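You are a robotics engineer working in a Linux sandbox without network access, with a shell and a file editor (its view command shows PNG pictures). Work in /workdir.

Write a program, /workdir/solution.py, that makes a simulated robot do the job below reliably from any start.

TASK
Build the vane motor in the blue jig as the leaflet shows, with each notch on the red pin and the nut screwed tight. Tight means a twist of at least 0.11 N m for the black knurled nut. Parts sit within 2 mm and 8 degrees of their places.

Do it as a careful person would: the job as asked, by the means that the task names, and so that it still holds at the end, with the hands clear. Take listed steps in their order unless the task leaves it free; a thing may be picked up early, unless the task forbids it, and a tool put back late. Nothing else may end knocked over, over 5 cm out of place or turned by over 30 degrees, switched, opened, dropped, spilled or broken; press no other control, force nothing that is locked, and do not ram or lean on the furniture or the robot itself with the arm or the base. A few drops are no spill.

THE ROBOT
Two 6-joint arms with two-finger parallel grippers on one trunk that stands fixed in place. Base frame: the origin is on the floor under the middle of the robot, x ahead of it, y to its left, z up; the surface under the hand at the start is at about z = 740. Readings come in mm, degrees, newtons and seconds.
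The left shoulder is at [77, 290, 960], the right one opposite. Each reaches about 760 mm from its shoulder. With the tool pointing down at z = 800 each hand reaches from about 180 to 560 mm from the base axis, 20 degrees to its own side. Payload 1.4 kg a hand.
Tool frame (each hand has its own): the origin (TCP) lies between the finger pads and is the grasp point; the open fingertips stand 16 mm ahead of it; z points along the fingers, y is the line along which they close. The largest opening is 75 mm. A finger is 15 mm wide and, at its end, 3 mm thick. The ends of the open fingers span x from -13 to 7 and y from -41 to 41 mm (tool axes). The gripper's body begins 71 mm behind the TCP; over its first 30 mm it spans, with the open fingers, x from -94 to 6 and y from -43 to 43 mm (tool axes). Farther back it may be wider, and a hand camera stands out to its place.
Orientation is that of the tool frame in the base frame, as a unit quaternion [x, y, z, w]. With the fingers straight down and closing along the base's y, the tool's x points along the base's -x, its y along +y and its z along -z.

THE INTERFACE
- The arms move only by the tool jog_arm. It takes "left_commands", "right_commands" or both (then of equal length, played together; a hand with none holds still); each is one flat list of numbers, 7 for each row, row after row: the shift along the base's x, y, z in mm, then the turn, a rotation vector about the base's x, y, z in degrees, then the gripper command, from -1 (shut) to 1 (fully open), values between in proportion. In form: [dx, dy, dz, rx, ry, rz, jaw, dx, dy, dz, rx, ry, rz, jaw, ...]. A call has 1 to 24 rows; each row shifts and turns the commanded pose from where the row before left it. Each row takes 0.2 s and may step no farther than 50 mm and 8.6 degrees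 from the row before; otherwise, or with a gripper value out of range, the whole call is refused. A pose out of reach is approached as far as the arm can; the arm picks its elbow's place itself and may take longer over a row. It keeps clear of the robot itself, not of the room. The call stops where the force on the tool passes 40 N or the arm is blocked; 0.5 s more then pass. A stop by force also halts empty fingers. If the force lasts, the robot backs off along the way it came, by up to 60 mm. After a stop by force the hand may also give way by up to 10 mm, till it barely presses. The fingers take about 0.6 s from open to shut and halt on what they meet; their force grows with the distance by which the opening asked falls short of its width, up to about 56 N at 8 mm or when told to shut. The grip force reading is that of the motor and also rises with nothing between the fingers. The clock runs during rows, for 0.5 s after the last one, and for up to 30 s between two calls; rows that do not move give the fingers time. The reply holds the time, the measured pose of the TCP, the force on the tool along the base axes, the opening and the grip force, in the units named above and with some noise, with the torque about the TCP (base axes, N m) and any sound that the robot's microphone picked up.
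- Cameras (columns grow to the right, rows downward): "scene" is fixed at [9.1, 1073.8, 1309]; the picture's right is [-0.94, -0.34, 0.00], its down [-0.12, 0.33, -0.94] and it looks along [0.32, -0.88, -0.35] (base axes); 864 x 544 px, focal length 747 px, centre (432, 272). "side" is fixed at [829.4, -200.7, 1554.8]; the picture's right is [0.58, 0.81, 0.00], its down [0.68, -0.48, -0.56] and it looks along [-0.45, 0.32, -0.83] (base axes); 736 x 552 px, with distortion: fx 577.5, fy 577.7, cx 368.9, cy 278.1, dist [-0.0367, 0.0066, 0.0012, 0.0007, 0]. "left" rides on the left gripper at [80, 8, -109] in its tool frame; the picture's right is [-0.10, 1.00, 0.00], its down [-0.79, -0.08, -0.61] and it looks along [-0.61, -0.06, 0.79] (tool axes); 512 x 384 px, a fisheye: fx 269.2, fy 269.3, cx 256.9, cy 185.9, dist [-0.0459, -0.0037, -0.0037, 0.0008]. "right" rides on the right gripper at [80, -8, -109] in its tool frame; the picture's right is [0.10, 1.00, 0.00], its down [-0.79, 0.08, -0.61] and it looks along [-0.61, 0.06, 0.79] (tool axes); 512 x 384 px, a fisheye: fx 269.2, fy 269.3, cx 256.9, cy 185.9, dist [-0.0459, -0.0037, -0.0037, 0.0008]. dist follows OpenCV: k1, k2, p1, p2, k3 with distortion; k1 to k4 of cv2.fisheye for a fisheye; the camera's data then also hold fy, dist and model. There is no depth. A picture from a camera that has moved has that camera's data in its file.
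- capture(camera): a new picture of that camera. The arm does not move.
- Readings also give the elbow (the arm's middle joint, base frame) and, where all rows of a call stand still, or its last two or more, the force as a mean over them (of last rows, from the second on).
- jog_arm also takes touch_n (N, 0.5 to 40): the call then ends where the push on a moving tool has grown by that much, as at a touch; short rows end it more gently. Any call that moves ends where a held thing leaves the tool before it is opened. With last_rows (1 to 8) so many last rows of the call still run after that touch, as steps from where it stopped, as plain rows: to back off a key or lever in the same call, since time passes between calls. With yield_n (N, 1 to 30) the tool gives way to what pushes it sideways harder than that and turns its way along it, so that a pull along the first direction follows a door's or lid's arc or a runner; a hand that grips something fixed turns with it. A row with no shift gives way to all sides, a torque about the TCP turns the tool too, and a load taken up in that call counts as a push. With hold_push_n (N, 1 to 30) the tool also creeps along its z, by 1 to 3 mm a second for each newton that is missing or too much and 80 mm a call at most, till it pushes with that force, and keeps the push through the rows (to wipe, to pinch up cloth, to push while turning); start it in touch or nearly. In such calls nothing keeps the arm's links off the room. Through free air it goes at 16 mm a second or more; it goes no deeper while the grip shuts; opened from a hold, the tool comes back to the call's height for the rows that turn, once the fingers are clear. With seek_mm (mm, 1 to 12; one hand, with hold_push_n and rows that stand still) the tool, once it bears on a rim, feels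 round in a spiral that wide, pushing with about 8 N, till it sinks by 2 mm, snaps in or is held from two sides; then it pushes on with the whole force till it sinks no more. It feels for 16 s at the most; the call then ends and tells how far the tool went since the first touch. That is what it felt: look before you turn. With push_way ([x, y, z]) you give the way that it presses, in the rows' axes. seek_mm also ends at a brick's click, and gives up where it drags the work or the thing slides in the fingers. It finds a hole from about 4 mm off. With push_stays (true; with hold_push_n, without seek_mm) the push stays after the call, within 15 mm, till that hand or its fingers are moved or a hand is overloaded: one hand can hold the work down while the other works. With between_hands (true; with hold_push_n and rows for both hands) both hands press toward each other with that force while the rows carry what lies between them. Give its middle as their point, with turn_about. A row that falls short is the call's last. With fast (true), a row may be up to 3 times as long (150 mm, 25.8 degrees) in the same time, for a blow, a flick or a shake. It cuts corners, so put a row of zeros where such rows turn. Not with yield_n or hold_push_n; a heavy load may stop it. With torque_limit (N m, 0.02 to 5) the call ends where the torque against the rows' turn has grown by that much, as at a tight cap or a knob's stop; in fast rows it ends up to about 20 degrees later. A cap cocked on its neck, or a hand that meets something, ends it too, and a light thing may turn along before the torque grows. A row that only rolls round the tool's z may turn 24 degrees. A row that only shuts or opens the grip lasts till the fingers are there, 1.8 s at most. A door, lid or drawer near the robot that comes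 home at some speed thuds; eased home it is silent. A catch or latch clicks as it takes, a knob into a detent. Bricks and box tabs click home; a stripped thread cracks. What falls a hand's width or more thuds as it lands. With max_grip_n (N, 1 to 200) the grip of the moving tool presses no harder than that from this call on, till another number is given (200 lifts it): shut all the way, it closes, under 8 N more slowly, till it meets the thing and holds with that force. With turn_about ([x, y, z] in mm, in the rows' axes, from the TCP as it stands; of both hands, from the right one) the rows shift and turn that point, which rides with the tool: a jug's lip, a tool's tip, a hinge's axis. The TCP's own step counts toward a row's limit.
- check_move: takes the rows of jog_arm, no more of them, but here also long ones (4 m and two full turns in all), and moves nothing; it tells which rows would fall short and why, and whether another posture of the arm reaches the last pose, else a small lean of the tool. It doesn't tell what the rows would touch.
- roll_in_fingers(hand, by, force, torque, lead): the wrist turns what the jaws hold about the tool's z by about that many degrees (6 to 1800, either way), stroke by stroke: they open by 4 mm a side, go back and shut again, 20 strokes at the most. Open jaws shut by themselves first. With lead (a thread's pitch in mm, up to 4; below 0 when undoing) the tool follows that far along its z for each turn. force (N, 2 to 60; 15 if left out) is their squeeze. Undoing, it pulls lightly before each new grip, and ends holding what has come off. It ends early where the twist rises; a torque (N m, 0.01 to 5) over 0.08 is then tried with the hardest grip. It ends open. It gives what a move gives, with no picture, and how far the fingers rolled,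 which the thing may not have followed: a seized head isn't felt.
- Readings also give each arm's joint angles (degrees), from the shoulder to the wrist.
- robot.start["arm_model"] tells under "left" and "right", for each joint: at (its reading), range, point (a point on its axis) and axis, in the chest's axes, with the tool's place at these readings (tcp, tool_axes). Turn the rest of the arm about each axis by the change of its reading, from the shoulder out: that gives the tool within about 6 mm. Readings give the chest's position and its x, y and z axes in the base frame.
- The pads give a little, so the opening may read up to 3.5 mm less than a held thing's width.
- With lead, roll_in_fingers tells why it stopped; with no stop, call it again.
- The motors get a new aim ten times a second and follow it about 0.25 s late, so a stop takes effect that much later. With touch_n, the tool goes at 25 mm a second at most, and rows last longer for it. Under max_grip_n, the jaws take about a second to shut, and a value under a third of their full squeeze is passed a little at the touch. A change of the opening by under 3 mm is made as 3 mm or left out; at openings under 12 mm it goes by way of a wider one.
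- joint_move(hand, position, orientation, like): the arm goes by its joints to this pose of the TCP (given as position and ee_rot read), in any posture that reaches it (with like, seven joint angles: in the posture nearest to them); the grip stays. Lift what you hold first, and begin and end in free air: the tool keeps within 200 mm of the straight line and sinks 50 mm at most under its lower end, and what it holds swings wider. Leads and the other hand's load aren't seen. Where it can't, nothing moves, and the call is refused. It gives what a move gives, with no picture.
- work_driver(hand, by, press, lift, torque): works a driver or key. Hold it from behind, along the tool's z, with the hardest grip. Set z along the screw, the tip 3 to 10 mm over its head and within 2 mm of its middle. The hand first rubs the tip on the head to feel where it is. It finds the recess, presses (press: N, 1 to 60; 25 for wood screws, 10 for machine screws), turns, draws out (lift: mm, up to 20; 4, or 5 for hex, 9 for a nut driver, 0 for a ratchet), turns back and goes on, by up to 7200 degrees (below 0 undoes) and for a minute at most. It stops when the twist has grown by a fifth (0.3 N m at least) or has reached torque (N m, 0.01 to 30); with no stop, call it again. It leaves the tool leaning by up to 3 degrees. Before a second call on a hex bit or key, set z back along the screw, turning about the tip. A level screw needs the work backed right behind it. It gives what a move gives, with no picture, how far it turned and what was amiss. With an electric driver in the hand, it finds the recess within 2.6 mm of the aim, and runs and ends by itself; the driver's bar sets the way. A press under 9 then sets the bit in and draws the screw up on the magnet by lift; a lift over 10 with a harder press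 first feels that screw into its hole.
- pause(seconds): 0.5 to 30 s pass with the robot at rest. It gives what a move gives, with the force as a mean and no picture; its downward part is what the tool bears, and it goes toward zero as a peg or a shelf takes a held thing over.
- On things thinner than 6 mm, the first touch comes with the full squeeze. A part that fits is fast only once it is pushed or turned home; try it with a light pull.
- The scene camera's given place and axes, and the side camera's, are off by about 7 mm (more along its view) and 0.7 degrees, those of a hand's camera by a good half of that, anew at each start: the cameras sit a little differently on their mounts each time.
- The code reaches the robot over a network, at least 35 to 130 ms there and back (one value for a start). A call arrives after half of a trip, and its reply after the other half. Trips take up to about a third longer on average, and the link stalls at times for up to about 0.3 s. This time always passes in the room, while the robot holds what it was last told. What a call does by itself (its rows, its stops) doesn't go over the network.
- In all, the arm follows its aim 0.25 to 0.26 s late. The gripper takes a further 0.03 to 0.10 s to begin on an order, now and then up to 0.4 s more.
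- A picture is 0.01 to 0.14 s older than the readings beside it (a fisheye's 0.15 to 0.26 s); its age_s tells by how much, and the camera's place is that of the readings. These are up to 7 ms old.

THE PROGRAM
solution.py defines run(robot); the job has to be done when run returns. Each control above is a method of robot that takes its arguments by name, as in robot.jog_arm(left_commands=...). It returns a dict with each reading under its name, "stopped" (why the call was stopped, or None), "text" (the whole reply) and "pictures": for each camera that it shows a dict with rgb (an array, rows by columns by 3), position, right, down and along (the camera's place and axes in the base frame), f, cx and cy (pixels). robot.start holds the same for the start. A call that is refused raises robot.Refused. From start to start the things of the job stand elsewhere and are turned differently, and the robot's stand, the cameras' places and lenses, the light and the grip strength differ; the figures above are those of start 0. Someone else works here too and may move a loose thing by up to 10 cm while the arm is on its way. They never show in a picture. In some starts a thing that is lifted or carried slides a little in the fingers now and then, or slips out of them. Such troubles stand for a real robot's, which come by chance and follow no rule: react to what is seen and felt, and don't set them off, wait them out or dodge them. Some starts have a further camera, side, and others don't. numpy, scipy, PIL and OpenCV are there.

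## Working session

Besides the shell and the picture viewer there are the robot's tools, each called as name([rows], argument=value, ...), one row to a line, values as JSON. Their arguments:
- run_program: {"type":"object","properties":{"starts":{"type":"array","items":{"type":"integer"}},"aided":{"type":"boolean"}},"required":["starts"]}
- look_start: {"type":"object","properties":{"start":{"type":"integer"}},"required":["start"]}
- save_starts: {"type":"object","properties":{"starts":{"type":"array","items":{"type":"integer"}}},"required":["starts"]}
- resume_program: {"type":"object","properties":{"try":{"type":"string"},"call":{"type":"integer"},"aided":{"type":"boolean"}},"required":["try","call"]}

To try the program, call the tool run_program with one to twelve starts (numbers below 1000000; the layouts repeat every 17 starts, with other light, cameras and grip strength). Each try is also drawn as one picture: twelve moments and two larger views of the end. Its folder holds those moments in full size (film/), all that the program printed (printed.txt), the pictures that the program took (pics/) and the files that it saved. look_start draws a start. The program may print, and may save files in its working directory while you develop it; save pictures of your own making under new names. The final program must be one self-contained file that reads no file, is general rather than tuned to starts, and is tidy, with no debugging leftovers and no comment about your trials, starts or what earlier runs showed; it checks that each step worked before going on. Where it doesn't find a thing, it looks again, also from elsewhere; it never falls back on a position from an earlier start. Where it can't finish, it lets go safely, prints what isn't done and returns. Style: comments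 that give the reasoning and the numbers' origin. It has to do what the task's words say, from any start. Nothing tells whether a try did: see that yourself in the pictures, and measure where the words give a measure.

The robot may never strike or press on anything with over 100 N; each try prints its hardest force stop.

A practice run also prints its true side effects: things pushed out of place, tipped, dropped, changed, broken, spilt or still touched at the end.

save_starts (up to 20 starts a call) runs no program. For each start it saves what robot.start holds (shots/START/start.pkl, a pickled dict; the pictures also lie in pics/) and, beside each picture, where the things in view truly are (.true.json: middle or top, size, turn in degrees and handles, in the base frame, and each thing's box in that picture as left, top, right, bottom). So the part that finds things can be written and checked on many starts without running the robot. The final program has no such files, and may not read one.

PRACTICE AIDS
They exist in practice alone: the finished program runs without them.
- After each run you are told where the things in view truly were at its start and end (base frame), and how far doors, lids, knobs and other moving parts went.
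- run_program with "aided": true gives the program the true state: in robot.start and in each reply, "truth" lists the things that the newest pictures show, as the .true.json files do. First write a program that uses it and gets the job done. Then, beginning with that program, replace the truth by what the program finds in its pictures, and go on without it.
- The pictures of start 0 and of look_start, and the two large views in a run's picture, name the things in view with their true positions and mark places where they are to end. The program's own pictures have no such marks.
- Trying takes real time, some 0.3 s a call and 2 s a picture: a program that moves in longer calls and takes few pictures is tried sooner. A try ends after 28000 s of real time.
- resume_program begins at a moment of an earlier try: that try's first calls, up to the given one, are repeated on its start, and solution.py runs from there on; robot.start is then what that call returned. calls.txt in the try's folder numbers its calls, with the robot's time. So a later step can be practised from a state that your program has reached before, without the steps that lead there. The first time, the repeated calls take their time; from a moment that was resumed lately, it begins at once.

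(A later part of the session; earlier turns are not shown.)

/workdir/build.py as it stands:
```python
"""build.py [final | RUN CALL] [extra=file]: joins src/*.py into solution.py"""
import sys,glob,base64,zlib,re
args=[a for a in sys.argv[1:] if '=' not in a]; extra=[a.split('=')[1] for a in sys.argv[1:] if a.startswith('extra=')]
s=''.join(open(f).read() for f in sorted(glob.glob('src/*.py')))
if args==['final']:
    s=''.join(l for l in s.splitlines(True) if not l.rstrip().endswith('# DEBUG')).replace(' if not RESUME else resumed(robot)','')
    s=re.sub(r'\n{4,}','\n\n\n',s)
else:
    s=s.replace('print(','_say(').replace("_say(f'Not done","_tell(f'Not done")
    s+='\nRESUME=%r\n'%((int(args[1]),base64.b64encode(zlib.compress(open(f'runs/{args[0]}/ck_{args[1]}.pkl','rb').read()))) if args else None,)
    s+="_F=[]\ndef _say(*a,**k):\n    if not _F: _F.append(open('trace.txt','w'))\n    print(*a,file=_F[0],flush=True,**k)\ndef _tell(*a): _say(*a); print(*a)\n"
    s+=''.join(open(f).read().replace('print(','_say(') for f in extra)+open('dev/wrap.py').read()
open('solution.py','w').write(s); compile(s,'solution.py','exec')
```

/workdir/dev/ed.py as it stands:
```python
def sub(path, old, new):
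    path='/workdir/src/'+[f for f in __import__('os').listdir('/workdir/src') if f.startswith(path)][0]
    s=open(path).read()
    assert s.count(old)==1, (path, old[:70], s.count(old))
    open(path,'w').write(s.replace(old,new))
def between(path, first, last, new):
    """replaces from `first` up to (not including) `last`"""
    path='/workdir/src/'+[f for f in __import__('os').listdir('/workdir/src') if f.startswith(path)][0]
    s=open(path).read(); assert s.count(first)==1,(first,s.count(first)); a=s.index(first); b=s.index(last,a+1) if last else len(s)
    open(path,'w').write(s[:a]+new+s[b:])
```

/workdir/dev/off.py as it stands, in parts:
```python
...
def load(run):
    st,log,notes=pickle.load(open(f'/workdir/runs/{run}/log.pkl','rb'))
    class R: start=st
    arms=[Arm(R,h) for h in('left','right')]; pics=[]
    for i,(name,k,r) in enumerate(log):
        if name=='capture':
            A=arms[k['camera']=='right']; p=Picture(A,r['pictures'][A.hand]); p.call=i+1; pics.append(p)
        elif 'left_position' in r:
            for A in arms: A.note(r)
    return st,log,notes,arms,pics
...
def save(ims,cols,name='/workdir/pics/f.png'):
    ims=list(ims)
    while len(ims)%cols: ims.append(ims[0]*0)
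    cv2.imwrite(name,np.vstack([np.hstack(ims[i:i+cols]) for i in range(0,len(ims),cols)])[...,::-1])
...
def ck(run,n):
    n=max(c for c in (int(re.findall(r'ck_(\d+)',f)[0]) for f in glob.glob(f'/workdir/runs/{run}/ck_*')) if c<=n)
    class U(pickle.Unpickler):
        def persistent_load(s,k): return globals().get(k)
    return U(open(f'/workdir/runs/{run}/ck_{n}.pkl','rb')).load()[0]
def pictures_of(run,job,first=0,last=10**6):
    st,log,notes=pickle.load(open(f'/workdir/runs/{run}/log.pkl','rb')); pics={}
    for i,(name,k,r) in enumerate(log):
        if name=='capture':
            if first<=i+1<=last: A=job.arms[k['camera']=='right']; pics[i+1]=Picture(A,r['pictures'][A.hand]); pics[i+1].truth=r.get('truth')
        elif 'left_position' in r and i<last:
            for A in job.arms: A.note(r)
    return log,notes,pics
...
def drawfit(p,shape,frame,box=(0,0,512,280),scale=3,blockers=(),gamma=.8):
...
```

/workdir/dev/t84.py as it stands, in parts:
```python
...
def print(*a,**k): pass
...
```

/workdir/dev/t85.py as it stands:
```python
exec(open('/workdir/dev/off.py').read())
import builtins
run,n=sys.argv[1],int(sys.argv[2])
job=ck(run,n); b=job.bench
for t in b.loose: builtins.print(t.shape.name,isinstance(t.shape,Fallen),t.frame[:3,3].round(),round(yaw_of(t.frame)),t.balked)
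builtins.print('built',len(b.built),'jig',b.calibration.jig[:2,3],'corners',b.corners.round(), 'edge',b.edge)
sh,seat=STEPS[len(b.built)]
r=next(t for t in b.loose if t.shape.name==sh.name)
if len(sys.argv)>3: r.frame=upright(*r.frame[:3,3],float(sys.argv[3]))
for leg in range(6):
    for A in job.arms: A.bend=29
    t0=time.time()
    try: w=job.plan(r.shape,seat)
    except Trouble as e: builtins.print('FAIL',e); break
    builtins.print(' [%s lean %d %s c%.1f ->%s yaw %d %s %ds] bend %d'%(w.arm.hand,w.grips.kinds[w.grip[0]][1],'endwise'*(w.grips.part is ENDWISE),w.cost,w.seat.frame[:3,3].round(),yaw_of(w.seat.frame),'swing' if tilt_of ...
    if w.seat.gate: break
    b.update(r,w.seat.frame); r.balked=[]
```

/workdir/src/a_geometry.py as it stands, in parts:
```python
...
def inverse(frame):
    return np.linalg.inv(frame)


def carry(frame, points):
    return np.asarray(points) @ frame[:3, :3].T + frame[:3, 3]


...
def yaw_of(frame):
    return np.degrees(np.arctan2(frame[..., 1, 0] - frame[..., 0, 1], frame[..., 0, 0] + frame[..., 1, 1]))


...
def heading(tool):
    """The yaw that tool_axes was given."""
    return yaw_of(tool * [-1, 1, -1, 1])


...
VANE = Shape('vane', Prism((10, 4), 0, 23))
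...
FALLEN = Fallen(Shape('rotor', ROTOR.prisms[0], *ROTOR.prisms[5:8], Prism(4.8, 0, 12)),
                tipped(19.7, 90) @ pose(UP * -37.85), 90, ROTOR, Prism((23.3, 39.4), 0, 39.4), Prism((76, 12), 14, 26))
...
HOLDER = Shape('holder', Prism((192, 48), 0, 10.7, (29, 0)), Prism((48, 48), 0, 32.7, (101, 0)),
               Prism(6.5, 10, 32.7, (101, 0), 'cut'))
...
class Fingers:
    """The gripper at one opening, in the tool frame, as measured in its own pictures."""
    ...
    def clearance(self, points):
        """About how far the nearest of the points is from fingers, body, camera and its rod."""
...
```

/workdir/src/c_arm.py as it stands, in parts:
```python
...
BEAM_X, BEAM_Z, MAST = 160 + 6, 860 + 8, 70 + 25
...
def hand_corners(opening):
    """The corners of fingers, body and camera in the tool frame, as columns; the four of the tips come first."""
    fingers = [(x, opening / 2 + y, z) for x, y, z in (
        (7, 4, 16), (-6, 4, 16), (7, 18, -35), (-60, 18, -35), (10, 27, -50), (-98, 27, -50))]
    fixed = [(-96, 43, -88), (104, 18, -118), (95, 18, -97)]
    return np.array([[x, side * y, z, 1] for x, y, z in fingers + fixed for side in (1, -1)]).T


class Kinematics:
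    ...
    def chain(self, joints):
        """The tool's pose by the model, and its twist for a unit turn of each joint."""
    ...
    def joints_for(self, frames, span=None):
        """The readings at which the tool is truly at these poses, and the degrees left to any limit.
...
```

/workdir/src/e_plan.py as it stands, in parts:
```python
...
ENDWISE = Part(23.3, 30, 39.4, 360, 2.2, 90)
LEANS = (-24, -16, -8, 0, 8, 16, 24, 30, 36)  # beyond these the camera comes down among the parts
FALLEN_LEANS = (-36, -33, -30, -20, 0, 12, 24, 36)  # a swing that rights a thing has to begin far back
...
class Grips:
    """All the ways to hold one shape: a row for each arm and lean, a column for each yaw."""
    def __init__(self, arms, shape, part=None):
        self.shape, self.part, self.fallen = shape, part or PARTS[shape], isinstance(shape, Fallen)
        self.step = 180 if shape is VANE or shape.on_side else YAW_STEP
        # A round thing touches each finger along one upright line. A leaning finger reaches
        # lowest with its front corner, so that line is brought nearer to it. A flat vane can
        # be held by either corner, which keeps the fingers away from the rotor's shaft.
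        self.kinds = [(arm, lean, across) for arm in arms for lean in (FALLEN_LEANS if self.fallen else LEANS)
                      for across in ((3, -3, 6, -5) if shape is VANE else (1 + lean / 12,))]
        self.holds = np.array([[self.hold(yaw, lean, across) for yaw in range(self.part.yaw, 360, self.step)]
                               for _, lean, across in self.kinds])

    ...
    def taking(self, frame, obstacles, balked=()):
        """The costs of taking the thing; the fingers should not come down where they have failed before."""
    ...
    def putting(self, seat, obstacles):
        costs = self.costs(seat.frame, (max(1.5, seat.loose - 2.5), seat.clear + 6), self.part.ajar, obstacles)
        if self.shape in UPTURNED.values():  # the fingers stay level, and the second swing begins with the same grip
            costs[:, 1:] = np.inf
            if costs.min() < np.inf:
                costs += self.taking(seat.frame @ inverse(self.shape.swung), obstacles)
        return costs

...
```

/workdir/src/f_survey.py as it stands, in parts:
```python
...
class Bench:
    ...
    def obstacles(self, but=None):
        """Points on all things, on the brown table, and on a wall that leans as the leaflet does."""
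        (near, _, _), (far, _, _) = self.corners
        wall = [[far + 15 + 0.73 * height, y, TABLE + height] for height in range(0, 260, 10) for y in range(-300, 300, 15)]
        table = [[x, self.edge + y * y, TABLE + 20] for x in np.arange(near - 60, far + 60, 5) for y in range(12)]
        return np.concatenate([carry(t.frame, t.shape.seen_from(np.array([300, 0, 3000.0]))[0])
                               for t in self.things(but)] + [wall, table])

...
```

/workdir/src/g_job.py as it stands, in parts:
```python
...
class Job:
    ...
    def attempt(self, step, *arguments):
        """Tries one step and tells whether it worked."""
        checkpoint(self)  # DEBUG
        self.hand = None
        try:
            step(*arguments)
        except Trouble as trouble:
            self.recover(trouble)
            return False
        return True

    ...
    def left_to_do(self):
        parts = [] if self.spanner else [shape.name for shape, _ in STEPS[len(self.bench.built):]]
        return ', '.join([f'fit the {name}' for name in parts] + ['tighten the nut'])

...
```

View /workdir/pics/f.png

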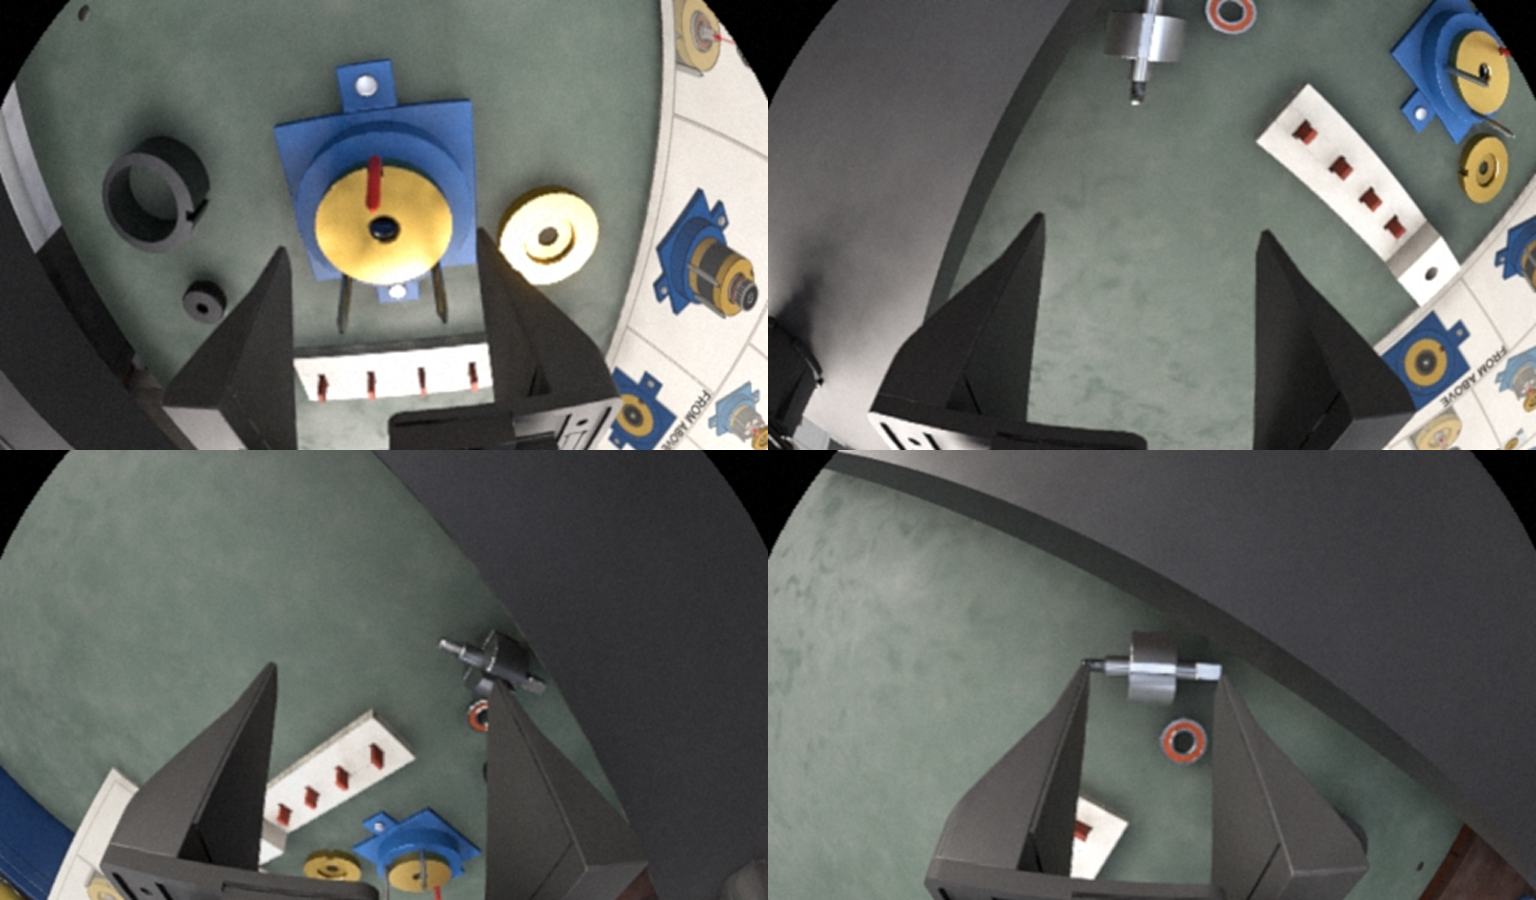

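```bash
cd /workdir && cat > dev/t87.py <<'E'
exec(open('/workdir/dev/off.py').read())
job=ck('039_start213',90); b=job.bench
r=next(t for t in b.loose if t.shape is FALLEN); print(r.frame[:3,3],yaw_of(r.frame))
for a in job.arms: a.bend=29
for part in (None,ENDWISE):
  g=Grips(job.arms,FALLEN,part); obs=b.obstacles(r); T=g.taking(r.frame,obs)
  for (arm,lean,ac),holds,row in zip(g.kinds,g.holds,T):
    for h,c in zip(holds,row):
        f=r.frame@h
        if not -100<heading(f)<100 or arm.hand=='left': continue
        q,room=arm.joints_for(f,g.part.span); C=arm.chain(q)[0]@hand_corners(g.part.span); low=C[2]<BEAM_Z
        pts=carry(inverse(f),obs); 
        print(arm.hand,lean,round(heading(f)),round(c,1),room.round(),'minx',C[0][low].min().round(1),np.argmin(np.where(low,C[0],1e9))//2,C[2][np.argmin(np.where(low,C[0],1e9))].round(),'clear',Fingers(g.part.wide).clearance(pts).round(1),np.degrees(q).round(),(arm.chain(q)[0][:3,3]-f[:3,3]).round())
E
python3 dev/t87.py
```

```text
[179.82 -31.05 739.63] -62.21157292937064
right -36 -62 inf -inf minx 139.1 4 814.0 clear 2.1 [ 37.  29. 147.  -3.  55. 103.] [ 4. -4. -0.]
right -33 -62 inf -inf minx 137.9 4 815.0 clear 1.9 [ 38.  27. 147.  -1.  58. 104.] [ 4. -4. -0.]
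right -30 -62 inf -inf minx 136.6 4 816.0 clear 1.7 [ 40.  25. 147.   0.  61. 106.] [ 4. -4. -0.]
right -20 -62 inf -inf minx 132.3 4 818.0 clear 2.4 [ 46.  21. 145.   7.  72. 111.] [ 5. -3.  0.]
right 0 -62 inf -inf minx 122.1 8 863.0 clear 2.6 [ 58.  20. 136.  24.  91. 119.] [ 4. -4.  1.]
right 12 -62 inf -inf minx 92.5 7 862.0 clear 2.9 [ 64.  24. 128.  35. 100. 119.] [-0. -8.  1.]
right 24 -62 inf -inf minx 70.9 7 838.0 clear 2.5 [ 69.  30. 118.  48. 108. 119.] [ -4. -12.   3.]
right 36 -62 inf -inf minx 53.1 7 815.0 clear 1.9 [ 74.  39. 107.  62. 115. 119.] [ -7. -18.   6.]
right -36 28 inf -inf minx 164.3 0 778.0 clear 8.6 [53. 58. 80. 76. 76. 23.] [ 2. -6.  2.]
right -33 28 inf -inf minx 164.3 0 778.0 clear 11.7 [54. 55. 83. 72. 77. 24.] [ 3. -6.  2.]
right -30 28 inf -inf minx 164.4 0 777.0 clear 14.1 [54. 52. 87. 69. 78. 25.] [ 3. -6.  1.]
right -20 28 inf -inf minx 165.0 0 774.0 clear 15.2 [56. 43. 98. 57. 81. 28.] [ 3. -5.  1.]
right 0 28 inf -inf minx 153.6 4 836.0 clear 21.6 [ 60.  27. 118.  35.  91.  34.] [ 4. -4.  1.]
right 12 28 inf -inf minx 72.6 8 861.0 clear 25.2 [ 64.  19. 129.  22.  98.  38.] [ 4. -3.  1.]
right 24 28 inf -inf minx 44.1 7 852.0 clear 27.2 [ 69.  13. 140.   9. 107.  41.] [ 5. -3.  1.]
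right 36 28 inf -inf minx 33.0 7 821.0 clear 27.6 [ 75.   9. 149.  -5. 117.  43.] [ 5. -2.  2.]
```

```bash
cd /workdir && python3 - <<'E'
exec(open('dev/ed.py').read())
sub('e','''        # be held by either corner, which keeps the fingers away from the rotor's shaft.
        self.kinds = [(arm, lean, across) for arm in arms for lean in (FALLEN_LEANS if self.fallen else LEANS)
                      for across in ((3, -3, 6, -5) if shape is VANE else (1 + lean / 12,))]
''','''        # be held by either corner, which keeps the fingers away from the rotor's shaft, and
        # so can the rotor's flat faces, which keeps them away from the robot's beam.
        flat = (3, -3, 6, -5) if shape is VANE else (1, 8, -7) if part is ENDWISE else ()
        self.kinds = [(arm, lean, across) for arm in arms for lean in (FALLEN_LEANS if self.fallen else LEANS)
                      for across in flat or (1 + lean / 12,)]
''')
E
python3 dev/t85.py 039_start213 90 | grep -E '^ \[|FAIL|Error'; python3 build.py 039_start213 87
```

```text
 [ 459.  250.  816.]] edge 286.0Traceback (most recent call last):
  File "/workdir/dev/t85.py", line 13, in <module>
    try: w=job.plan(r.shape,seat)
           ~~~~~~~~^^^^^^^^^^^^^^
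  File "/workdir/src/g_job.py", line 427, in plan
    best = self.relay(ways[t][s], putting[s] if shape is VANE else np.min(putting, axis=0))
  File "/workdir/src/g_job.py", line 441, in relay
    if best.cost > np.min(taking) + putting.min() + 3:
                   ~~~~~~^^^^^^^^
    return _wrapreduction(a, np.minimum, 'min', axis, None, out,
                          keepdims=keepdims, initial=initial, where=where)
    return ufunc.reduce(obj, axis, dtype, out, **passkwargs)
           ~~~~~~~~~~~~^^^^^^^^^^^^^^^^^^^^^^^^^^^^^^^^^^^^^
ValueError: setting an array element with a sequence. The requested array has an inhomogeneous shape after 1 dimensions. The detected shape was (2,) + inhomogeneous part.
```

resume_program(try="039_start213", call=87, aided=true)

```text
start 213: the program ran to its end; ended at 191 s after 0 calls; force stops 0; side effects: none; picture: runs/040_start213/film.png
truly, at the start (base frame, mm): ball bearing middle [298.0, -234.0, 744.0], turned 157.0 degrees; bronze end plate middle [258.0, 215.0, 745.0], turned -97.0 degrees; ball bearing middle [207.0, -13.0, 744.0], turned 155.0 degrees; bronze end plate middle [436.0, 68.0, 745.0], turned 48.0 degrees; dark motor cylinder middle [233.0, 128.0, 752.0], turned 156.0 degrees; slotted rotor middle [229.0, -102.0, 778.0], turned -169.0 degrees; fibre vane middle [392.0, -29.0, 755.0], turned -91.0 degrees; fibre vane middle [358.0, -28.0, 755.0], turned -91.0 degrees; fibre vane middle [324.0, -28.0, 755.0], turned -91.0 degrees; fibre vane middle [290.0, -27.0, 755.0], turned -91.0 degrees; black knurled nut middle [233.0, 52.0, 748.0], turned 56.0 degrees; nylon parts holder middle [370.0, -29.0, 756.0], turned 89.0 degrees; leaflet middle [599.0, 43.0, 873.0], turned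 -89.0 degrees; fine P400 sanding disc middle [440.0, 373.0, 761.0], turned 115.0 degrees; medium P240 sanding disc middle [585.0, 369.0, 761.0], turned 95.0 degrees
truly, at the end (base frame, mm): ball bearing middle [350.0, 100.0, 765.0], turned -112.0 degrees; bronze end plate middle [350.0, 99.0, 769.0], turned -91.0 degrees; ball bearing middle [215.0, 2.0, 744.0], turned 164.0 degrees; bronze end plate middle [436.0, 68.0, 745.0], turned 48.0 degrees; dark motor cylinder middle [233.0, 128.0, 752.0], turned 156.0 degrees; slotted rotor middle [187.0, -37.0, 760.0], turned -154.0 degrees; fibre vane middle [392.0, -29.0, 755.0], turned -91.0 degrees; fibre vane middle [358.0, -28.0, 755.0], turned -91.0 degrees; fibre vane middle [324.0, -28.0, 755.0], turned -91.0 degrees; fibre vane middle [290.0, -27.0, 755.0], turned -91.0 degrees; black knurled nut middle [233.0, 52.0, 748.0], turned 56.0 degrees; nylon parts holder middle [370.0, -29.0, 756.0], turned 89.0 degrees; fine P400 sanding disc middle [440.0, 373.0, 761.0], turned 115.0 degrees; blue tray middle [270.0, 572.0, 771.0], turned -90.0 degrees; wooden bar holder middle [453.0, 572.0, 768.0], turned -90.0 degrees; medium P240 sanding disc middle [585.0, 369.0, 761.0], turned 95.0 degrees
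Traceback (most recent call last):
  File "solution.py", line 2190, in run
    try: _run(LOG)
         ~~~~^^^^^
  File "solution.py", line 2136, in run
    job.build()
    ~~~~~~~~~^^
  File "solution.py", line 2114, in build
    self.attempt(self.move, *STEPS[len(self.bench.built)])
    ~~~~~~~~~~~~^^^^^^^^^^^^^^^^^^^^^^^^^^^^^^^^^^^^^^^^^^
  File "solution.py", line 2104, in attempt
    step(*arguments)
    ~~~~^^^^^^^^^^^^
  File "solution.py", line 2054, in move
    way = self.plan(shape, seat)
  File "solution.py", line 2024, in plan
    best = self.relay(ways[t][s], putting[s] if shape is VANE else np.min(putting, axis=0))
  File "solution.py", line 2038, in relay
    if best.cost > np.min(taking) + putting.min() + 3:
                   ~~~~~~^^^^^^^^
ValueError: setting an array element with a sequence. The requested array has an inhomogeneous shape after 1 dimensions. The detected shape was (2,) + inhomogeneous part.
calls 0 cpu 5
```

```bash
cd /workdir && python3 - <<'E'
exec(open('dev/ed.py').read())
sub('g',"if best.cost > np.min(taking) + putting.min() + 3:","if best.cost > min(table.min() for table in taking) + putting.min() + 3:")
sub('g','''    except Trouble as trouble:
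        print(f'Not done: {job.left_to_do()}. Stopped because {trouble}.')
''','''    except (Trouble, ValueError) as trouble:  # the latter if a fit or a plan has nothing to go on
        if not isinstance(trouble, Trouble): __import__('traceback').print_exc()  # DEBUG
        print(f'Not done: {job.left_to_do()}. Stopped because {trouble}.')
''')
E
python3 -c "import numpy as np; print(issubclass(np.linalg.LinAlgError,ValueError))"; python3 dev/t85.py 039_start213 90 | grep -E '^ \[|FAIL|Error'; python3 build.py 039_start213 87
```

```text
True
 [ 459.  250.  816.]] edge 286.0
 [right lean -30 endwise c16.0 ->[ 292. -116.  740.] yaw 0 stop 15s] bend 29 [28, 90]
 [right lean -30  c6.1 ->[ 372. -104.  778.] yaw 0 swing 5s] bend 29 [0, 0]
 [left lean 8  c1.0 ->[343. 106. 748.] yaw -179 jig 1s] bend 29 [-108, 72]
```

resume_program(try="039_start213", call=87, aided=true)

```text
start 213: the program ran to its end; ended at 944 s after 276 calls; force stops 0; side effects: none; picture: runs/041_start213/film.png
truly, at the start (base frame, mm): ball bearing middle [298.0, -234.0, 744.0], turned 157.0 degrees; bronze end plate middle [258.0, 215.0, 745.0], turned -97.0 degrees; ball bearing middle [207.0, -13.0, 744.0], turned 155.0 degrees; bronze end plate middle [436.0, 68.0, 745.0], turned 48.0 degrees; dark motor cylinder middle [233.0, 128.0, 752.0], turned 156.0 degrees; slotted rotor middle [229.0, -102.0, 778.0], turned -169.0 degrees; fibre vane middle [392.0, -29.0, 755.0], turned -91.0 degrees; fibre vane middle [358.0, -28.0, 755.0], turned -91.0 degrees; fibre vane middle [324.0, -28.0, 755.0], turned -91.0 degrees; fibre vane middle [290.0, -27.0, 755.0], turned -91.0 degrees; black knurled nut middle [233.0, 52.0, 748.0], turned 56.0 degrees;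 nylon parts holder middle [370.0, -29.0, 756.0], turned 89.0 degrees; leaflet middle [599.0, 43.0, 873.0], turned -89.0 degrees; fine P400 sanding disc middle [440.0, 373.0, 761.0], turned 115.0 degrees; medium P240 sanding disc middle [585.0, 369.0, 761.0], turned 95.0 degrees
truly, at the end (base frame, mm): ball bearing middle [350.0, 100.0, 765.0], turned -112.0 degrees; bronze end plate middle [349.0, 100.0, 769.0], turned -91.0 degrees; ball bearing middle [215.0, 2.0, 744.0], turned 164.0 degrees; bronze end plate middle [436.0, 68.0, 745.0], turned 48.0 degrees; dark motor cylinder middle [350.0, 100.0, 786.0], turned -90.0 degrees; slotted rotor middle [350.0, 100.0, 786.0], turned 90.0 degrees; fibre vane middle [402.0, -29.0, 755.0], turned -91.0 degrees; fibre vane middle [349.0, 114.0, 785.0], turned 91.0 degrees; fibre vane middle [364.0, 100.0, 785.0], turned 2.0 degrees; fibre vane middle [349.0, 86.0, 785.0], turned -90.0 degrees; black knurled nut middle [233.0, 52.0, 748.0], turned 56.0 degrees; fine P400 sanding disc middle [440.0, 373.0, 761.0], turned 115.0 degrees; blue tray middle [270.0, 572.0, 771.0], turned -90.0 degrees; yellow-taped bundle middle [35.0, -480.0, 758.0], turned -179.0 degrees; wooden bar holder middle [453.0, 572.0, 768.0], turned -90.0 degrees; medium P240 sanding disc middle [585.0, 369.0, 761.0], turned 95.0 degrees
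Not done: fit the vane, fit the upper plate, fit the bearing, fit the nut, tighten the nut. Stopped because the fingers shut without the vane.
calls 276 cpu 262
```

```bash
cd /workdir; grep -n -E '^==|^!!|gripped|placed' runs/041_start213/trace.txt | cut -c1-190
```

```text
1:== rotor off its foot call 87 right (-30, 1) endwise cost 15.9 at [181. -29.] to [ 292. -116.  740.] yaws [26, 90]
11:!! the rotor is turned otherwise than it seemed from above
12:== rotor off its foot call 92 right (-30, 1) endwise cost 16.0 at [180. -30.] to [ 292. -116.  740.] yaws [28, -90]
18:== rotor off its foot call 94 right (-30, 1) endwise cost 15.9 at [181. -31.] to [ 292. -116.  740.] yaws [28, 90]
28:!! the rotor is turned otherwise than it seemed from above
29:== rotor off its foot call 99 right (-30, 1) endwise cost 16.0 at [180. -30.] to [ 292. -116.  740.] yaws [27, -90]
35:== rotor off its foot call 101 right (-30, 1) endwise cost 15.9 at [181. -31.] to [ 292. -116.  740.] yaws [28, 90]
45:!! the rotor is turned otherwise than it seemed from above
46:== rotor off its foot call 106 right (-30, 1) endwise cost 16.0 at [180. -30.] to [ 340. -152.  740.] yaws [27, -90]
52:== rotor off its foot call 108 right (-30, 1) endwise cost 15.9 at [181. -31.] to [ 340. -152.  740.] yaws [28, 90]
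62:!! the rotor is turned otherwise than it seemed from above
63:== rotor off its foot call 113 right (-30, 1) endwise cost 16.0 at [180. -30.] to [ 292. -116.  740.] yaws [28, -90]
69:== rotor off its foot call 115 right (-30, 1) endwise cost 16.0 at [180. -31.] to [ 340. -152.  740.] yaws [29, 90]
79:   gripped 23.2 52.0
82:== rotor off its foot call 126 right (-30, -1.5)  cost 6.1 at [ 344. -150.] to [372. -92. 778.] yaws [0, 0]
91:   gripped 39.2 52.1
94:== rotor call 138 left (8, 1.6666666666666665)  cost 0.8 at [356. -92.] to [343. 106. 748.] yaws [-109, 72]
99:   gripped 39.2 52.3
112:  placed 149 0.71 [ 0.  -0.  -0.9 -0.5 -0.1  0.1] [([350.0, 100.0, 786.0], 90.0, 0)]
113:== cylinder call 160 left (0, 1.0)  cost 3.2 at [225. 132.] to [352. 232. 740.] yaws [54, 78]
119:   gripped 56.9 51.7
122:== cylinder call 171 left (0, 1.0)  cost 0.1 at [352. 231.] to [343. 106. 774.] yaws [-18, 72]
126:   gripped 57.1 51.3
139:  placed 228 0.91 [ 0.3 -0.2 -0.5 -0.2  0.2 -0.2] [([350.0, 99.0, 786.0], -90.0, 0)]
140:== vane call 189 left (0, 3)  cost 0.9 at [322. -25.] to [357. 106. 774.] yaws [-90, 1]
144:   gripped 2.9 51.8
156:  placed 4 0.27 [0. 0. 0. 0. 0. 0.] [([364.0, 100.0, 785.0], 2.0, 0)]
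157:== vane call 206 left (0, 3)  cost 0.9 at [294. -21.] to [343.  91. 774.] yaws [-90, -89]
162:   gripped 3.1 52.5
174:  placed 4 0.27 [0. 0. 0. 0. 0. 0.] [([364.0, 100.0, 785.0], 2.0, 0), ([349.0, 86.0, 785.0], -90.0, 0)]
175:== vane call 223 left (0, 3)  cost 2.2 at [365. -22.] to [342. 121. 774.] yaws [-91, 90]
179:   gripped 2.9 51.5
191:  placed 5 0.33 [0. 0. 0. 0. 0. 0.] [([349.0, 114.0, 785.0], 91.0, 0), ([364.0, 100.0, 785.0], 2.0, 0), ([349.0, 86.0, 785.0], -90.0, 0)]
192:== vane call 240 left (30, -5)  cost 4.1 at [267. -21.] to [328. 106. 774.] yaws [-91, 1]
197:   gripped 0.0 40.0
199:!! the fingers shut without the vane
203:== vane call 256 left (30, -5)  cost 8.1 at [266. -21.] to [328. 106. 774.] yaws [-90, 1]
208:   gripped 0.0 35.8
210:!! the fingers shut without the vane
214:== vane call 272 left (30, -5)  cost 12.1 at [265. -19.] to [328. 106. 774.] yaws [-91, 1]
220:   gripped 0.0 36.2
222:!! the fingers shut without the vane
226:== vane call 289 left (30, -5)  cost 16.1 at [266. -21.] to [328. 106. 774.] yaws [-91, 1]
231:   gripped 0.0 39.7
233:!! the fingers shut without the vane
237:== vane call 305 left (30, -5)  cost 20.1 at [266. -21.] to [328. 106. 774.] yaws [-91, 1]
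242:   gripped 0.0 39.5
244:!! the fingers shut without the vane
248:== vane call 321 left (30, -5)  cost 24.1 at [266. -21.] to [328. 106. 774.] yaws [-91, 1]
253:   gripped 0.0 39.7
255:!! the fingers shut without the vane
259:== vane call 337 left (30, -5)  cost 28.1 at [266. -21.] to [328. 106. 774.] yaws [-91, 1]
264:   gripped 0.0 40.3
266:!! the fingers shut without the vane
270:== vane call 353 left (30, -5)  cost 32.1 at [265. -19.] to [328. 106. 774.] yaws [-91, 1]
275:   gripped 0.0 40.7
```

```bash
cd /workdir && grep -n -E '^==|^!!|gripped|holder|ends|set down|fibre' runs/041_start213/trace.txt | cut -c1-150 | head -120
```

```text
1:== rotor off its foot call 87 right (-30, 1) endwise cost 15.9 at [181. -29.] to [ 292. -116.  740.] yaws [26, 90]
2:   check holder 41 0.5 [-14.7   9.7   0.3   0.1   0.1   4.1] z 739.1 notch 0.0
4:   ends -62 0.67 0.74
5:   ends 118 0.66 0.06
7:   ends -62 0.66 0.67
8:   ends 118 0.61 1.59
11:!! the rotor is turned otherwise than it seemed from above
12:== rotor off its foot call 92 right (-30, 1) endwise cost 16.0 at [180. -30.] to [ 292. -116.  740.] yaws [28, -90]
13:   check holder 37 0.43 [-16.8   3.8  -0.2   0.    0.   -0.9] z 738.6 notch 0.0
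15:   ends 118 0.71 0.04
16:   ends -62 0.69 0.55
18:== rotor off its foot call 94 right (-30, 1) endwise cost 15.9 at [181. -31.] to [ 292. -116.  740.] yaws [28, 90]
19:   check holder 22 0.48 [-5.8  6.3  0.1  0.1  0.   3.2] z 738.9 notch 0.0
21:   ends -63 0.62 0.54
22:   ends 116 0.67 0.05
24:   ends -62 0.66 0.69
25:   ends 117 0.67 1.73
28:!! the rotor is turned otherwise than it seemed from above
29:== rotor off its foot call 99 right (-30, 1) endwise cost 16.0 at [180. -30.] to [ 292. -116.  740.] yaws [27, -90]
30:   check holder 34 0.49 [-12.9   6.7  -0.3   0.   -0.    1.7] z 738.5 notch 0.0
32:   ends 117 0.68 0.06
33:   ends -62 0.65 0.84
35:== rotor off its foot call 101 right (-30, 1) endwise cost 15.9 at [181. -31.] to [ 292. -116.  740.] yaws [28, 90]
36:   check holder 26 0.61 [-8.7  5.8  0.1  0.   0.1  1.3] z 738.9 notch 0.0
38:   ends -62 0.74 1.41
39:   ends 117 0.73 0.03
41:   ends -63 0.71 0.94
42:   ends 117 0.7 1.55
45:!! the rotor is turned otherwise than it seemed from above
46:== rotor off its foot call 106 right (-30, 1) endwise cost 16.0 at [180. -30.] to [ 340. -152.  740.] yaws [27, -90]
47:   check holder 38 0.51 [-7.4 -3.5 -0.  -0.   0.  -2.9] z 738.8 notch 0.0
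49:   ends 117 0.66 0.04
50:   ends -62 0.69 0.38
52:== rotor off its foot call 108 right (-30, 1) endwise cost 15.9 at [181. -31.] to [ 340. -152.  740.] yaws [28, 90]
53:   check holder 55 0.62 [-21.   -1.5  -0.4  -0.   -0.    0.1] z 738.5 notch 0.0
55:   ends -63 0.66 0.7
56:   ends 117 0.59 0.07
58:   ends -62 0.67 0.56
59:   ends 118 0.7 1.77
62:!! the rotor is turned otherwise than it seemed from above
63:== rotor off its foot call 113 right (-30, 1) endwise cost 16.0 at [180. -30.] to [ 292. -116.  740.] yaws [28, -90]
64:   check holder 57 0.63 [-4.6  1.4 -0.   0.   0.   0.4] z 738.5 notch 0.0
66:   ends 117 0.68 0.07
67:   ends -61 0.67 0.62
69:== rotor off its foot call 115 right (-30, 1) endwise cost 16.0 at [180. -31.] to [ 340. -152.  740.] yaws [29, 90]
70:   check holder 55 0.65 [ 3.5  0.3 -0.2 -0.   0.   0.1] z 738.2 notch 0.0
72:   ends -62 0.68 0.81
73:   ends 118 0.66 0.09
75:   ends -62 0.68 1.17
76:   ends 118 0.66 0.92
79:   gripped 23.2 52.0
81:  set down [ 4.3  1.7 -0.4  0.4 -1.   0.3] [-1.2, 1.6, 4.4] [ 44.  49.  92.  60. 113. -40.]
82:== rotor off its foot call 126 right (-30, -1.5)  cost 6.1 at [ 344. -150.] to [372. -92. 778.] yaws [0, 0]
83:   check holder 290 0.74 [-5.2 -3.7  0.4  0.2 -0.  -0.7] z 738.7 notch 0.0
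84:   ends 0 0.77 1.0
85:   ends 179 0.79 0.02
87:   ends 0 0.7 0.82
88:   ends 179 0.73 0.01
91:   gripped 39.2 52.1
93:  set down [ 3.1 -0.4 -2.   0.2 -1.2 -0.5] [-0.8, -1.2, 4.1] [ 51.  27. 151. -47. 135.  34.]
94:== rotor call 138 left (8, 1.6666666666666665)  cost 0.8 at [356. -92.] to [343. 106. 748.] yaws [-109, 72]
95:   check holder 355 0.8 [ 5.9 -2.   2.8  0.1 -0.8 -0. ] z 741.5 notch 0.56
99:   gripped 39.2 52.3
113:== cylinder call 160 left (0, 1.0)  cost 3.2 at [225. 132.] to [352. 232. 740.] yaws [54, 78]
114:   check holder 479 0.87 [-2.3 -1.  -1.4  0.2 -0.2 -0. ] z 740.2 notch 0.88
119:   gripped 56.9 51.7
121:  set down [ 0.  -1.2  1.4 -0.1 -0.3  0. ] [-0.4, -0.4, 9.1] [  5.  26. 126.  26.  87.  82.]
122:== cylinder call 171 left (0, 1.0)  cost 0.1 at [352. 231.] to [343. 106. 774.] yaws [-18, 72]
126:   gripped 57.1 51.3
140:== vane call 189 left (0, 3)  cost 0.9 at [322. -25.] to [357. 106. 774.] yaws [-90, 1]
141:   check holder 517 0.81 [ 1.9  2.5  2.2  0.7  0.3 -0.1] z 742.4 notch 0.91
142:   check holder 560 0.76 [ 0.8  1.3 -1.1  0.8  0.2  0.2] z 741.2 notch 0.91
144:   gripped 2.9 51.8
145:   check holder 535 0.78 [ 3.1 -0.3  1.9  0.7  0.1 -0.1] z 743.2 notch 0.91
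157:== vane call 206 left (0, 3)  cost 0.9 at [294. -21.] to [343.  91. 774.] yaws [-90, -89]
158:   check holder 489 0.88 [-1.5 -0.8 -0.8  0.6  0.  -0.3] z 742.3 notch 0.91
159:   check holder 513 0.79 [-0.5 -0.8  0.5  0.5  0.1 -0.1] z 742.8 notch 0.91
162:   gripped 3.1 52.5
163:   check holder 495 0.79 [ 5.3  1.3  0.6  0.6 -0.   0.2] z 743.4 notch 0.91
175:== vane call 223 left (0, 3)  cost 2.2 at [365. -22.] to [342. 121. 774.] yaws [-91, 90]
176:   check holder 443 0.88 [-1.3 -0.  -1.2  0.6  0.4 -0.3] z 742.2 notch 0.89
177:   check holder 475 0.83 [ 0.2 -0.8  0.1  0.7  0.3  0. ] z 742.3 notch 0.91
179:   gripped 2.9 51.5
180:   check holder 463 0.83 [4.7 0.5 0.6 0.7 0.2 0. ] z 742.8 notch 0.91
192:== vane call 240 left (30, -5)  cost 4.1 at [267. -21.] to [328. 106. 774.] yaws [-91, 1]
194:   check holder 449 0.91 [-1.  -0.7 -1.   0.4  0.2 -0.1] z 741.9 notch 0.91
195:   check holder 436 0.89 [-0.4 -0.8  0.9 -0.3 -0.3  0.3] z 742.7 notch 0.85
197:   gripped 0.0 40.0
199:!! the fingers shut without the vane
200:     holder [341.5 -21.5] 0.75 [(0.98, 0), (0.98, 0)] [0.91 0.91] 0.94
201:     holder [412.  -21.5] 0.57 [(0.63, -1), (0.63, 0)] [0.54 0.61] -0.16
202:     holder [271. -14.] 0.29 [(0.57, -1), (0.33, -11)] [0.51 0.33] -0.71
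203:== vane call 256 left (30, -5)  cost 8.1 at [266. -21.] to [328. 106. 774.] yaws [-90, 1]
205:   check holder 465 0.91 [ 0.1 -0.3  1.6  0.4  0.1 -0.4] z 741.6 notch 0.91
206:   check holder 432 0.92 [-0.6 -0.9  1.1 -0.3 -0.2  0.3] z 742.7 notch 0.85
208:   gripped 0.0 35.8
210:!! the fingers shut without the vane
211:     holder [341.5 -21.5] 0.76 [(0.98, 0), (0.93, -1)] [0.96 0.96] 1.09
212:     holder [412.  -21.5] 0.57 [(0.67, -1), (0.67, 0)] [0.58 0.67] 0.02
213:     holder [271. -14.] 0.29 [(0.56, -1), (0.59, -1)] [0.56 0.55] -0.59
214:== vane call 272 left (30, -5)  cost 12.1 at [265. -19.] to [328. 106. 774.] yaws [-91, 1]
216:   check holder 463 0.91 [ 0.7 -2.4  2.   0.4  0.1 -0.2] z 742.0 notch 0.91
217:   check holder 436 0.9 [-0.6 -0.7  0.8 -0.  -0.2  0.2] z 742.7 notch 0.85
220:   gripped 0.0 36.2
222:!! the fingers shut without the vane
223:     holder [341.5 -21.5] 0.76 [(0.98, -1), (0.93, -1)] [0.96 0.96] 1.1
224:     holder [412.  -21.5] 0.57 [(0.67, -1), (0.65, 0)] [0.57 0.63] -0.08
225:     holder [271. -14.] 0.3 [(0.55, -1), (0.55, -1)] [0.56 0.54] -0.59
226:== vane call 289 left (30, -5)  cost 16.1 at [266. -21.] to [328. 106. 774.] yaws [-91, 1]
228:   check holder 465 0.89 [-0.3 -0.5  2.   0.4  0.1 -0.4] z 742.0 notch 0.91
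229:   check holder 422 0.89 [-2.4  0.6  1.7 -0.1 -0.2  0.4] z 743.7 notch 0.85
231:   gripped 0.0 39.7
233:!! the fingers shut without the vane
234:     holder [347.5 -21.5] 0.75 [(0.98, -1), (0.96, -1)] [0.97 0.97] 1.11
235:     holder [418. -23.] 0.56 [(0.68, -1), (0.62, -1)] [0.57 0.67] 0.01
236:     holder [271.  -12.5] 0.29 [(0.52, 0), (0.54, -2)] [0.51 0.52] -0.69
237:== vane call 305 left (30, -5)  cost 20.1 at [266. -21.] to [328. 106. 774.] yaws [-91, 1]
239:   check holder 450 0.93 [-0.  -0.4  1.9  0.6  0.2 -0.3] z 741.9 notch 0.91
240:   check holder 435 0.9 [-0.9 -1.1  0.8 -0.1 -0.2  0.2] z 742.7 notch 0.86
242:   gripped 0.0 39.5
```

```bash
cd /workdir && cat > dev/t88.py <<'E'
exec(open('/workdir/dev/off.py').read())
run=sys.argv[1]; base=int(sys.argv[2]); st,log,notes=pickle.load(open(f'/workdir/runs/{run}/log.pkl','rb')); ims=[]
for c in map(int,sys.argv[3:]):
    c-=base
    while log[c-1][0]!='capture': c+=1
    k,r=log[c-1][1:]; im=r['pictures'][k['camera']]['rgb'][:300].copy(); cv2.putText(im,str(c+base),(5,20),0,.6,(255,255,0),2); ims.append(im)
    print(c+base,[(t['name'].split()[-1],t['centre'],t['yaw']) for t in r.get('truth',[]) if 'holder' in t['name'] and 'nylon' in t['name'] or 'vane' in t['name']])
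save(ims,min(3,len(ims)))
E
python3 dev/t88.py 041_start213 87 90 128 191 194 208 211 225 242 245 | cut -c1-260
```

```text
91 [('vane', [392.0, -29.0, 755.0], -91.0), ('vane', [358.0, -28.0, 755.0], -91.0), ('vane', [324.0, -28.0, 755.0], -91.0), ('vane', [290.0, -27.0, 755.0], -91.0), ('holder', [370.0, -29.0, 756.0], 89.0)]
128 [('vane', [392.0, -29.0, 755.0], -91.0), ('vane', [358.0, -28.0, 755.0], -91.0), ('vane', [324.0, -28.0, 755.0], -91.0), ('vane', [290.0, -27.0, 755.0], -91.0), ('holder', [370.0, -29.0, 756.0], 89.0)]
192 [('vane', [392.0, -29.0, 755.0], -91.0), ('vane', [358.0, -28.0, 755.0], -91.0), ('vane', [324.0, -28.0, 755.0], -91.0), ('vane', [290.0, -27.0, 755.0], -91.0), ('holder', [370.0, -29.0, 756.0], 89.0)]
194 [('vane', [392.0, -29.0, 755.0], -91.0), ('vane', [358.0, -28.0, 755.0], -91.0), ('vane', [324.0, -28.0, 755.0], -91.0), ('vane', [290.0, -27.0, 755.0], -91.0), ('holder', [370.0, -29.0, 756.0], 89.0)]
208 [('vane', [395.0, -29.0, 755.0], -91.0), ('vane', [361.0, -28.0, 755.0], -91.0), ('vane', [364.0, 100.0, 785.0], 2.0), ('vane', [293.0, -27.0, 755.0], -91.0), ('holder', [373.0, -28.0, 756.0], 89.0)]
214 [('vane', [399.0, -29.0, 755.0], -91.0), ('vane', [366.0, -28.0, 756.0], -91.0), ('vane', [364.0, 100.0, 785.0], 2.0), ('vane', [296.0, -27.0, 756.0], -91.0), ('holder', [377.0, -28.0, 756.0], 89.0)]
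225 [('vane', [398.0, -29.0, 755.0], -91.0), ('vane', [366.0, -28.0, 756.0], -91.0), ('vane', [364.0, 100.0, 785.0], 2.0), ('vane', [349.0, 86.0, 785.0], -90.0), ('holder', [376.0, -28.0, 756.0], 89.0)]
243 [('vane', [402.0, -29.0, 755.0], -91.0), ('vane', [349.0, 114.0, 785.0], 91.0), ('vane', [364.0, 100.0, 785.0], 2.0), ('vane', [349.0, 86.0, 785.0], -90.0), ('holder', [380.0, -28.0, 756.0], 89.0)]
245 [('vane', [402.0, -29.0, 755.0], -91.0), ('vane', [349.0, 114.0, 785.0], 91.0), ('vane', [364.0, 100.0, 785.0], 2.0), ('vane', [349.0, 86.0, 785.0], -90.0), ('holder', [380.0, -28.0, 756.0], 89.0)]
```

View /workdir/pics/f.png

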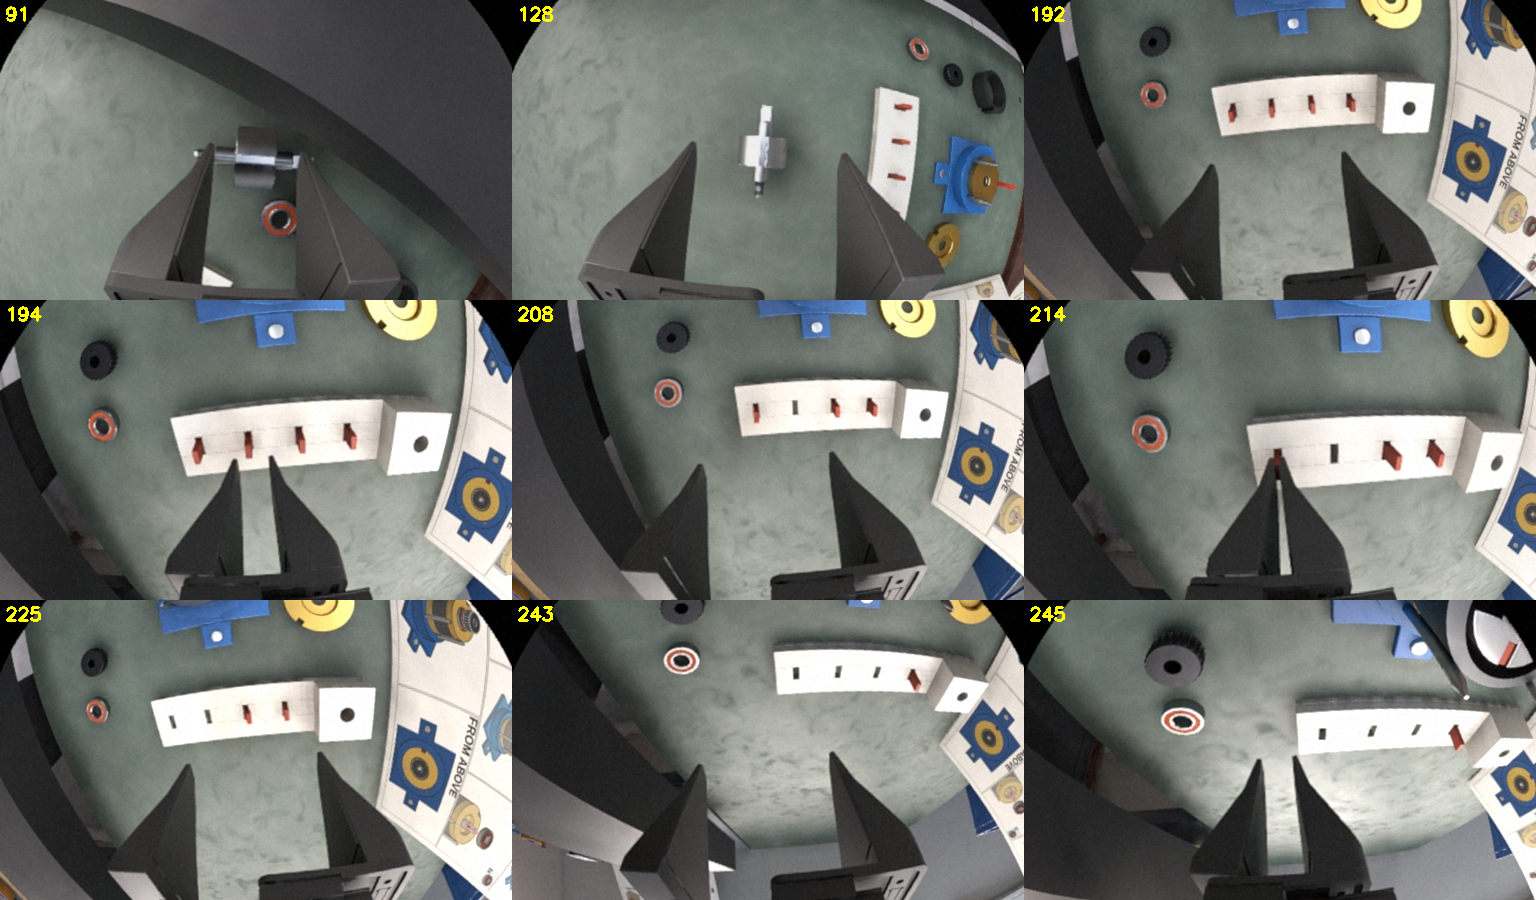

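```bash
cd /workdir && ls runs/041_start213 | grep ck_ | tr '\n' ' '; cat > dev/t89.py <<'E'
exec(open('/workdir/dev/off.py').read())
run='041_start213'
ims=[]
for n,c in ((189,192),(240,243),(256,259)):
    job=ck(run,n); b=job.bench; log,notes,pics=pictures_of(run,job,n-87,c+3-87); p=list(pics.values())[0]
    print(n,b.holder.frame[:3,3],yaw_of(b.holder.frame),[(t.slot,t.frame[:2,3].round()) for t in b.loose if t.shape is VANE], b.holder in b.loose, b.holder.shape is HOLDER)
    ims.append(drawfit(p,HOLDER,b.holder.frame,(100,0,512,200),3))
save(ims,1)
E
python3 dev/t89.py
```

```text
ck_106.pkl ck_113.pkl ck_126.pkl ck_138.pkl ck_148.pkl ck_160.pkl ck_171.pkl ck_178.pkl ck_189.pkl ck_197.pkl ck_206.pkl ck_214.pkl ck_223.pkl ck_230.pkl ck_240.pkl ck_256.pkl ck_272.pkl ck_289.pkl ck_305.pkl ck_321.pkl ck_337.pkl ck_353.pkl ck_87.pkl ck_92.pkl ck_99.pkl 189 [334.02 -24.76 740.16] -0.43751843721114675 [(-80, array([254., -24.])), (-46, array([288., -24.])), (-12, array([322., -25.])), (22, array([356., -25.]))] True True
240 [346.56 -21.77 742.83] -0.8685681074447664 [(-80, array([267., -21.]))] True True
256 [345.92 -21.84 740.  ] -0.4395767364546051 [(-80, array([266., -21.]))] True True
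```

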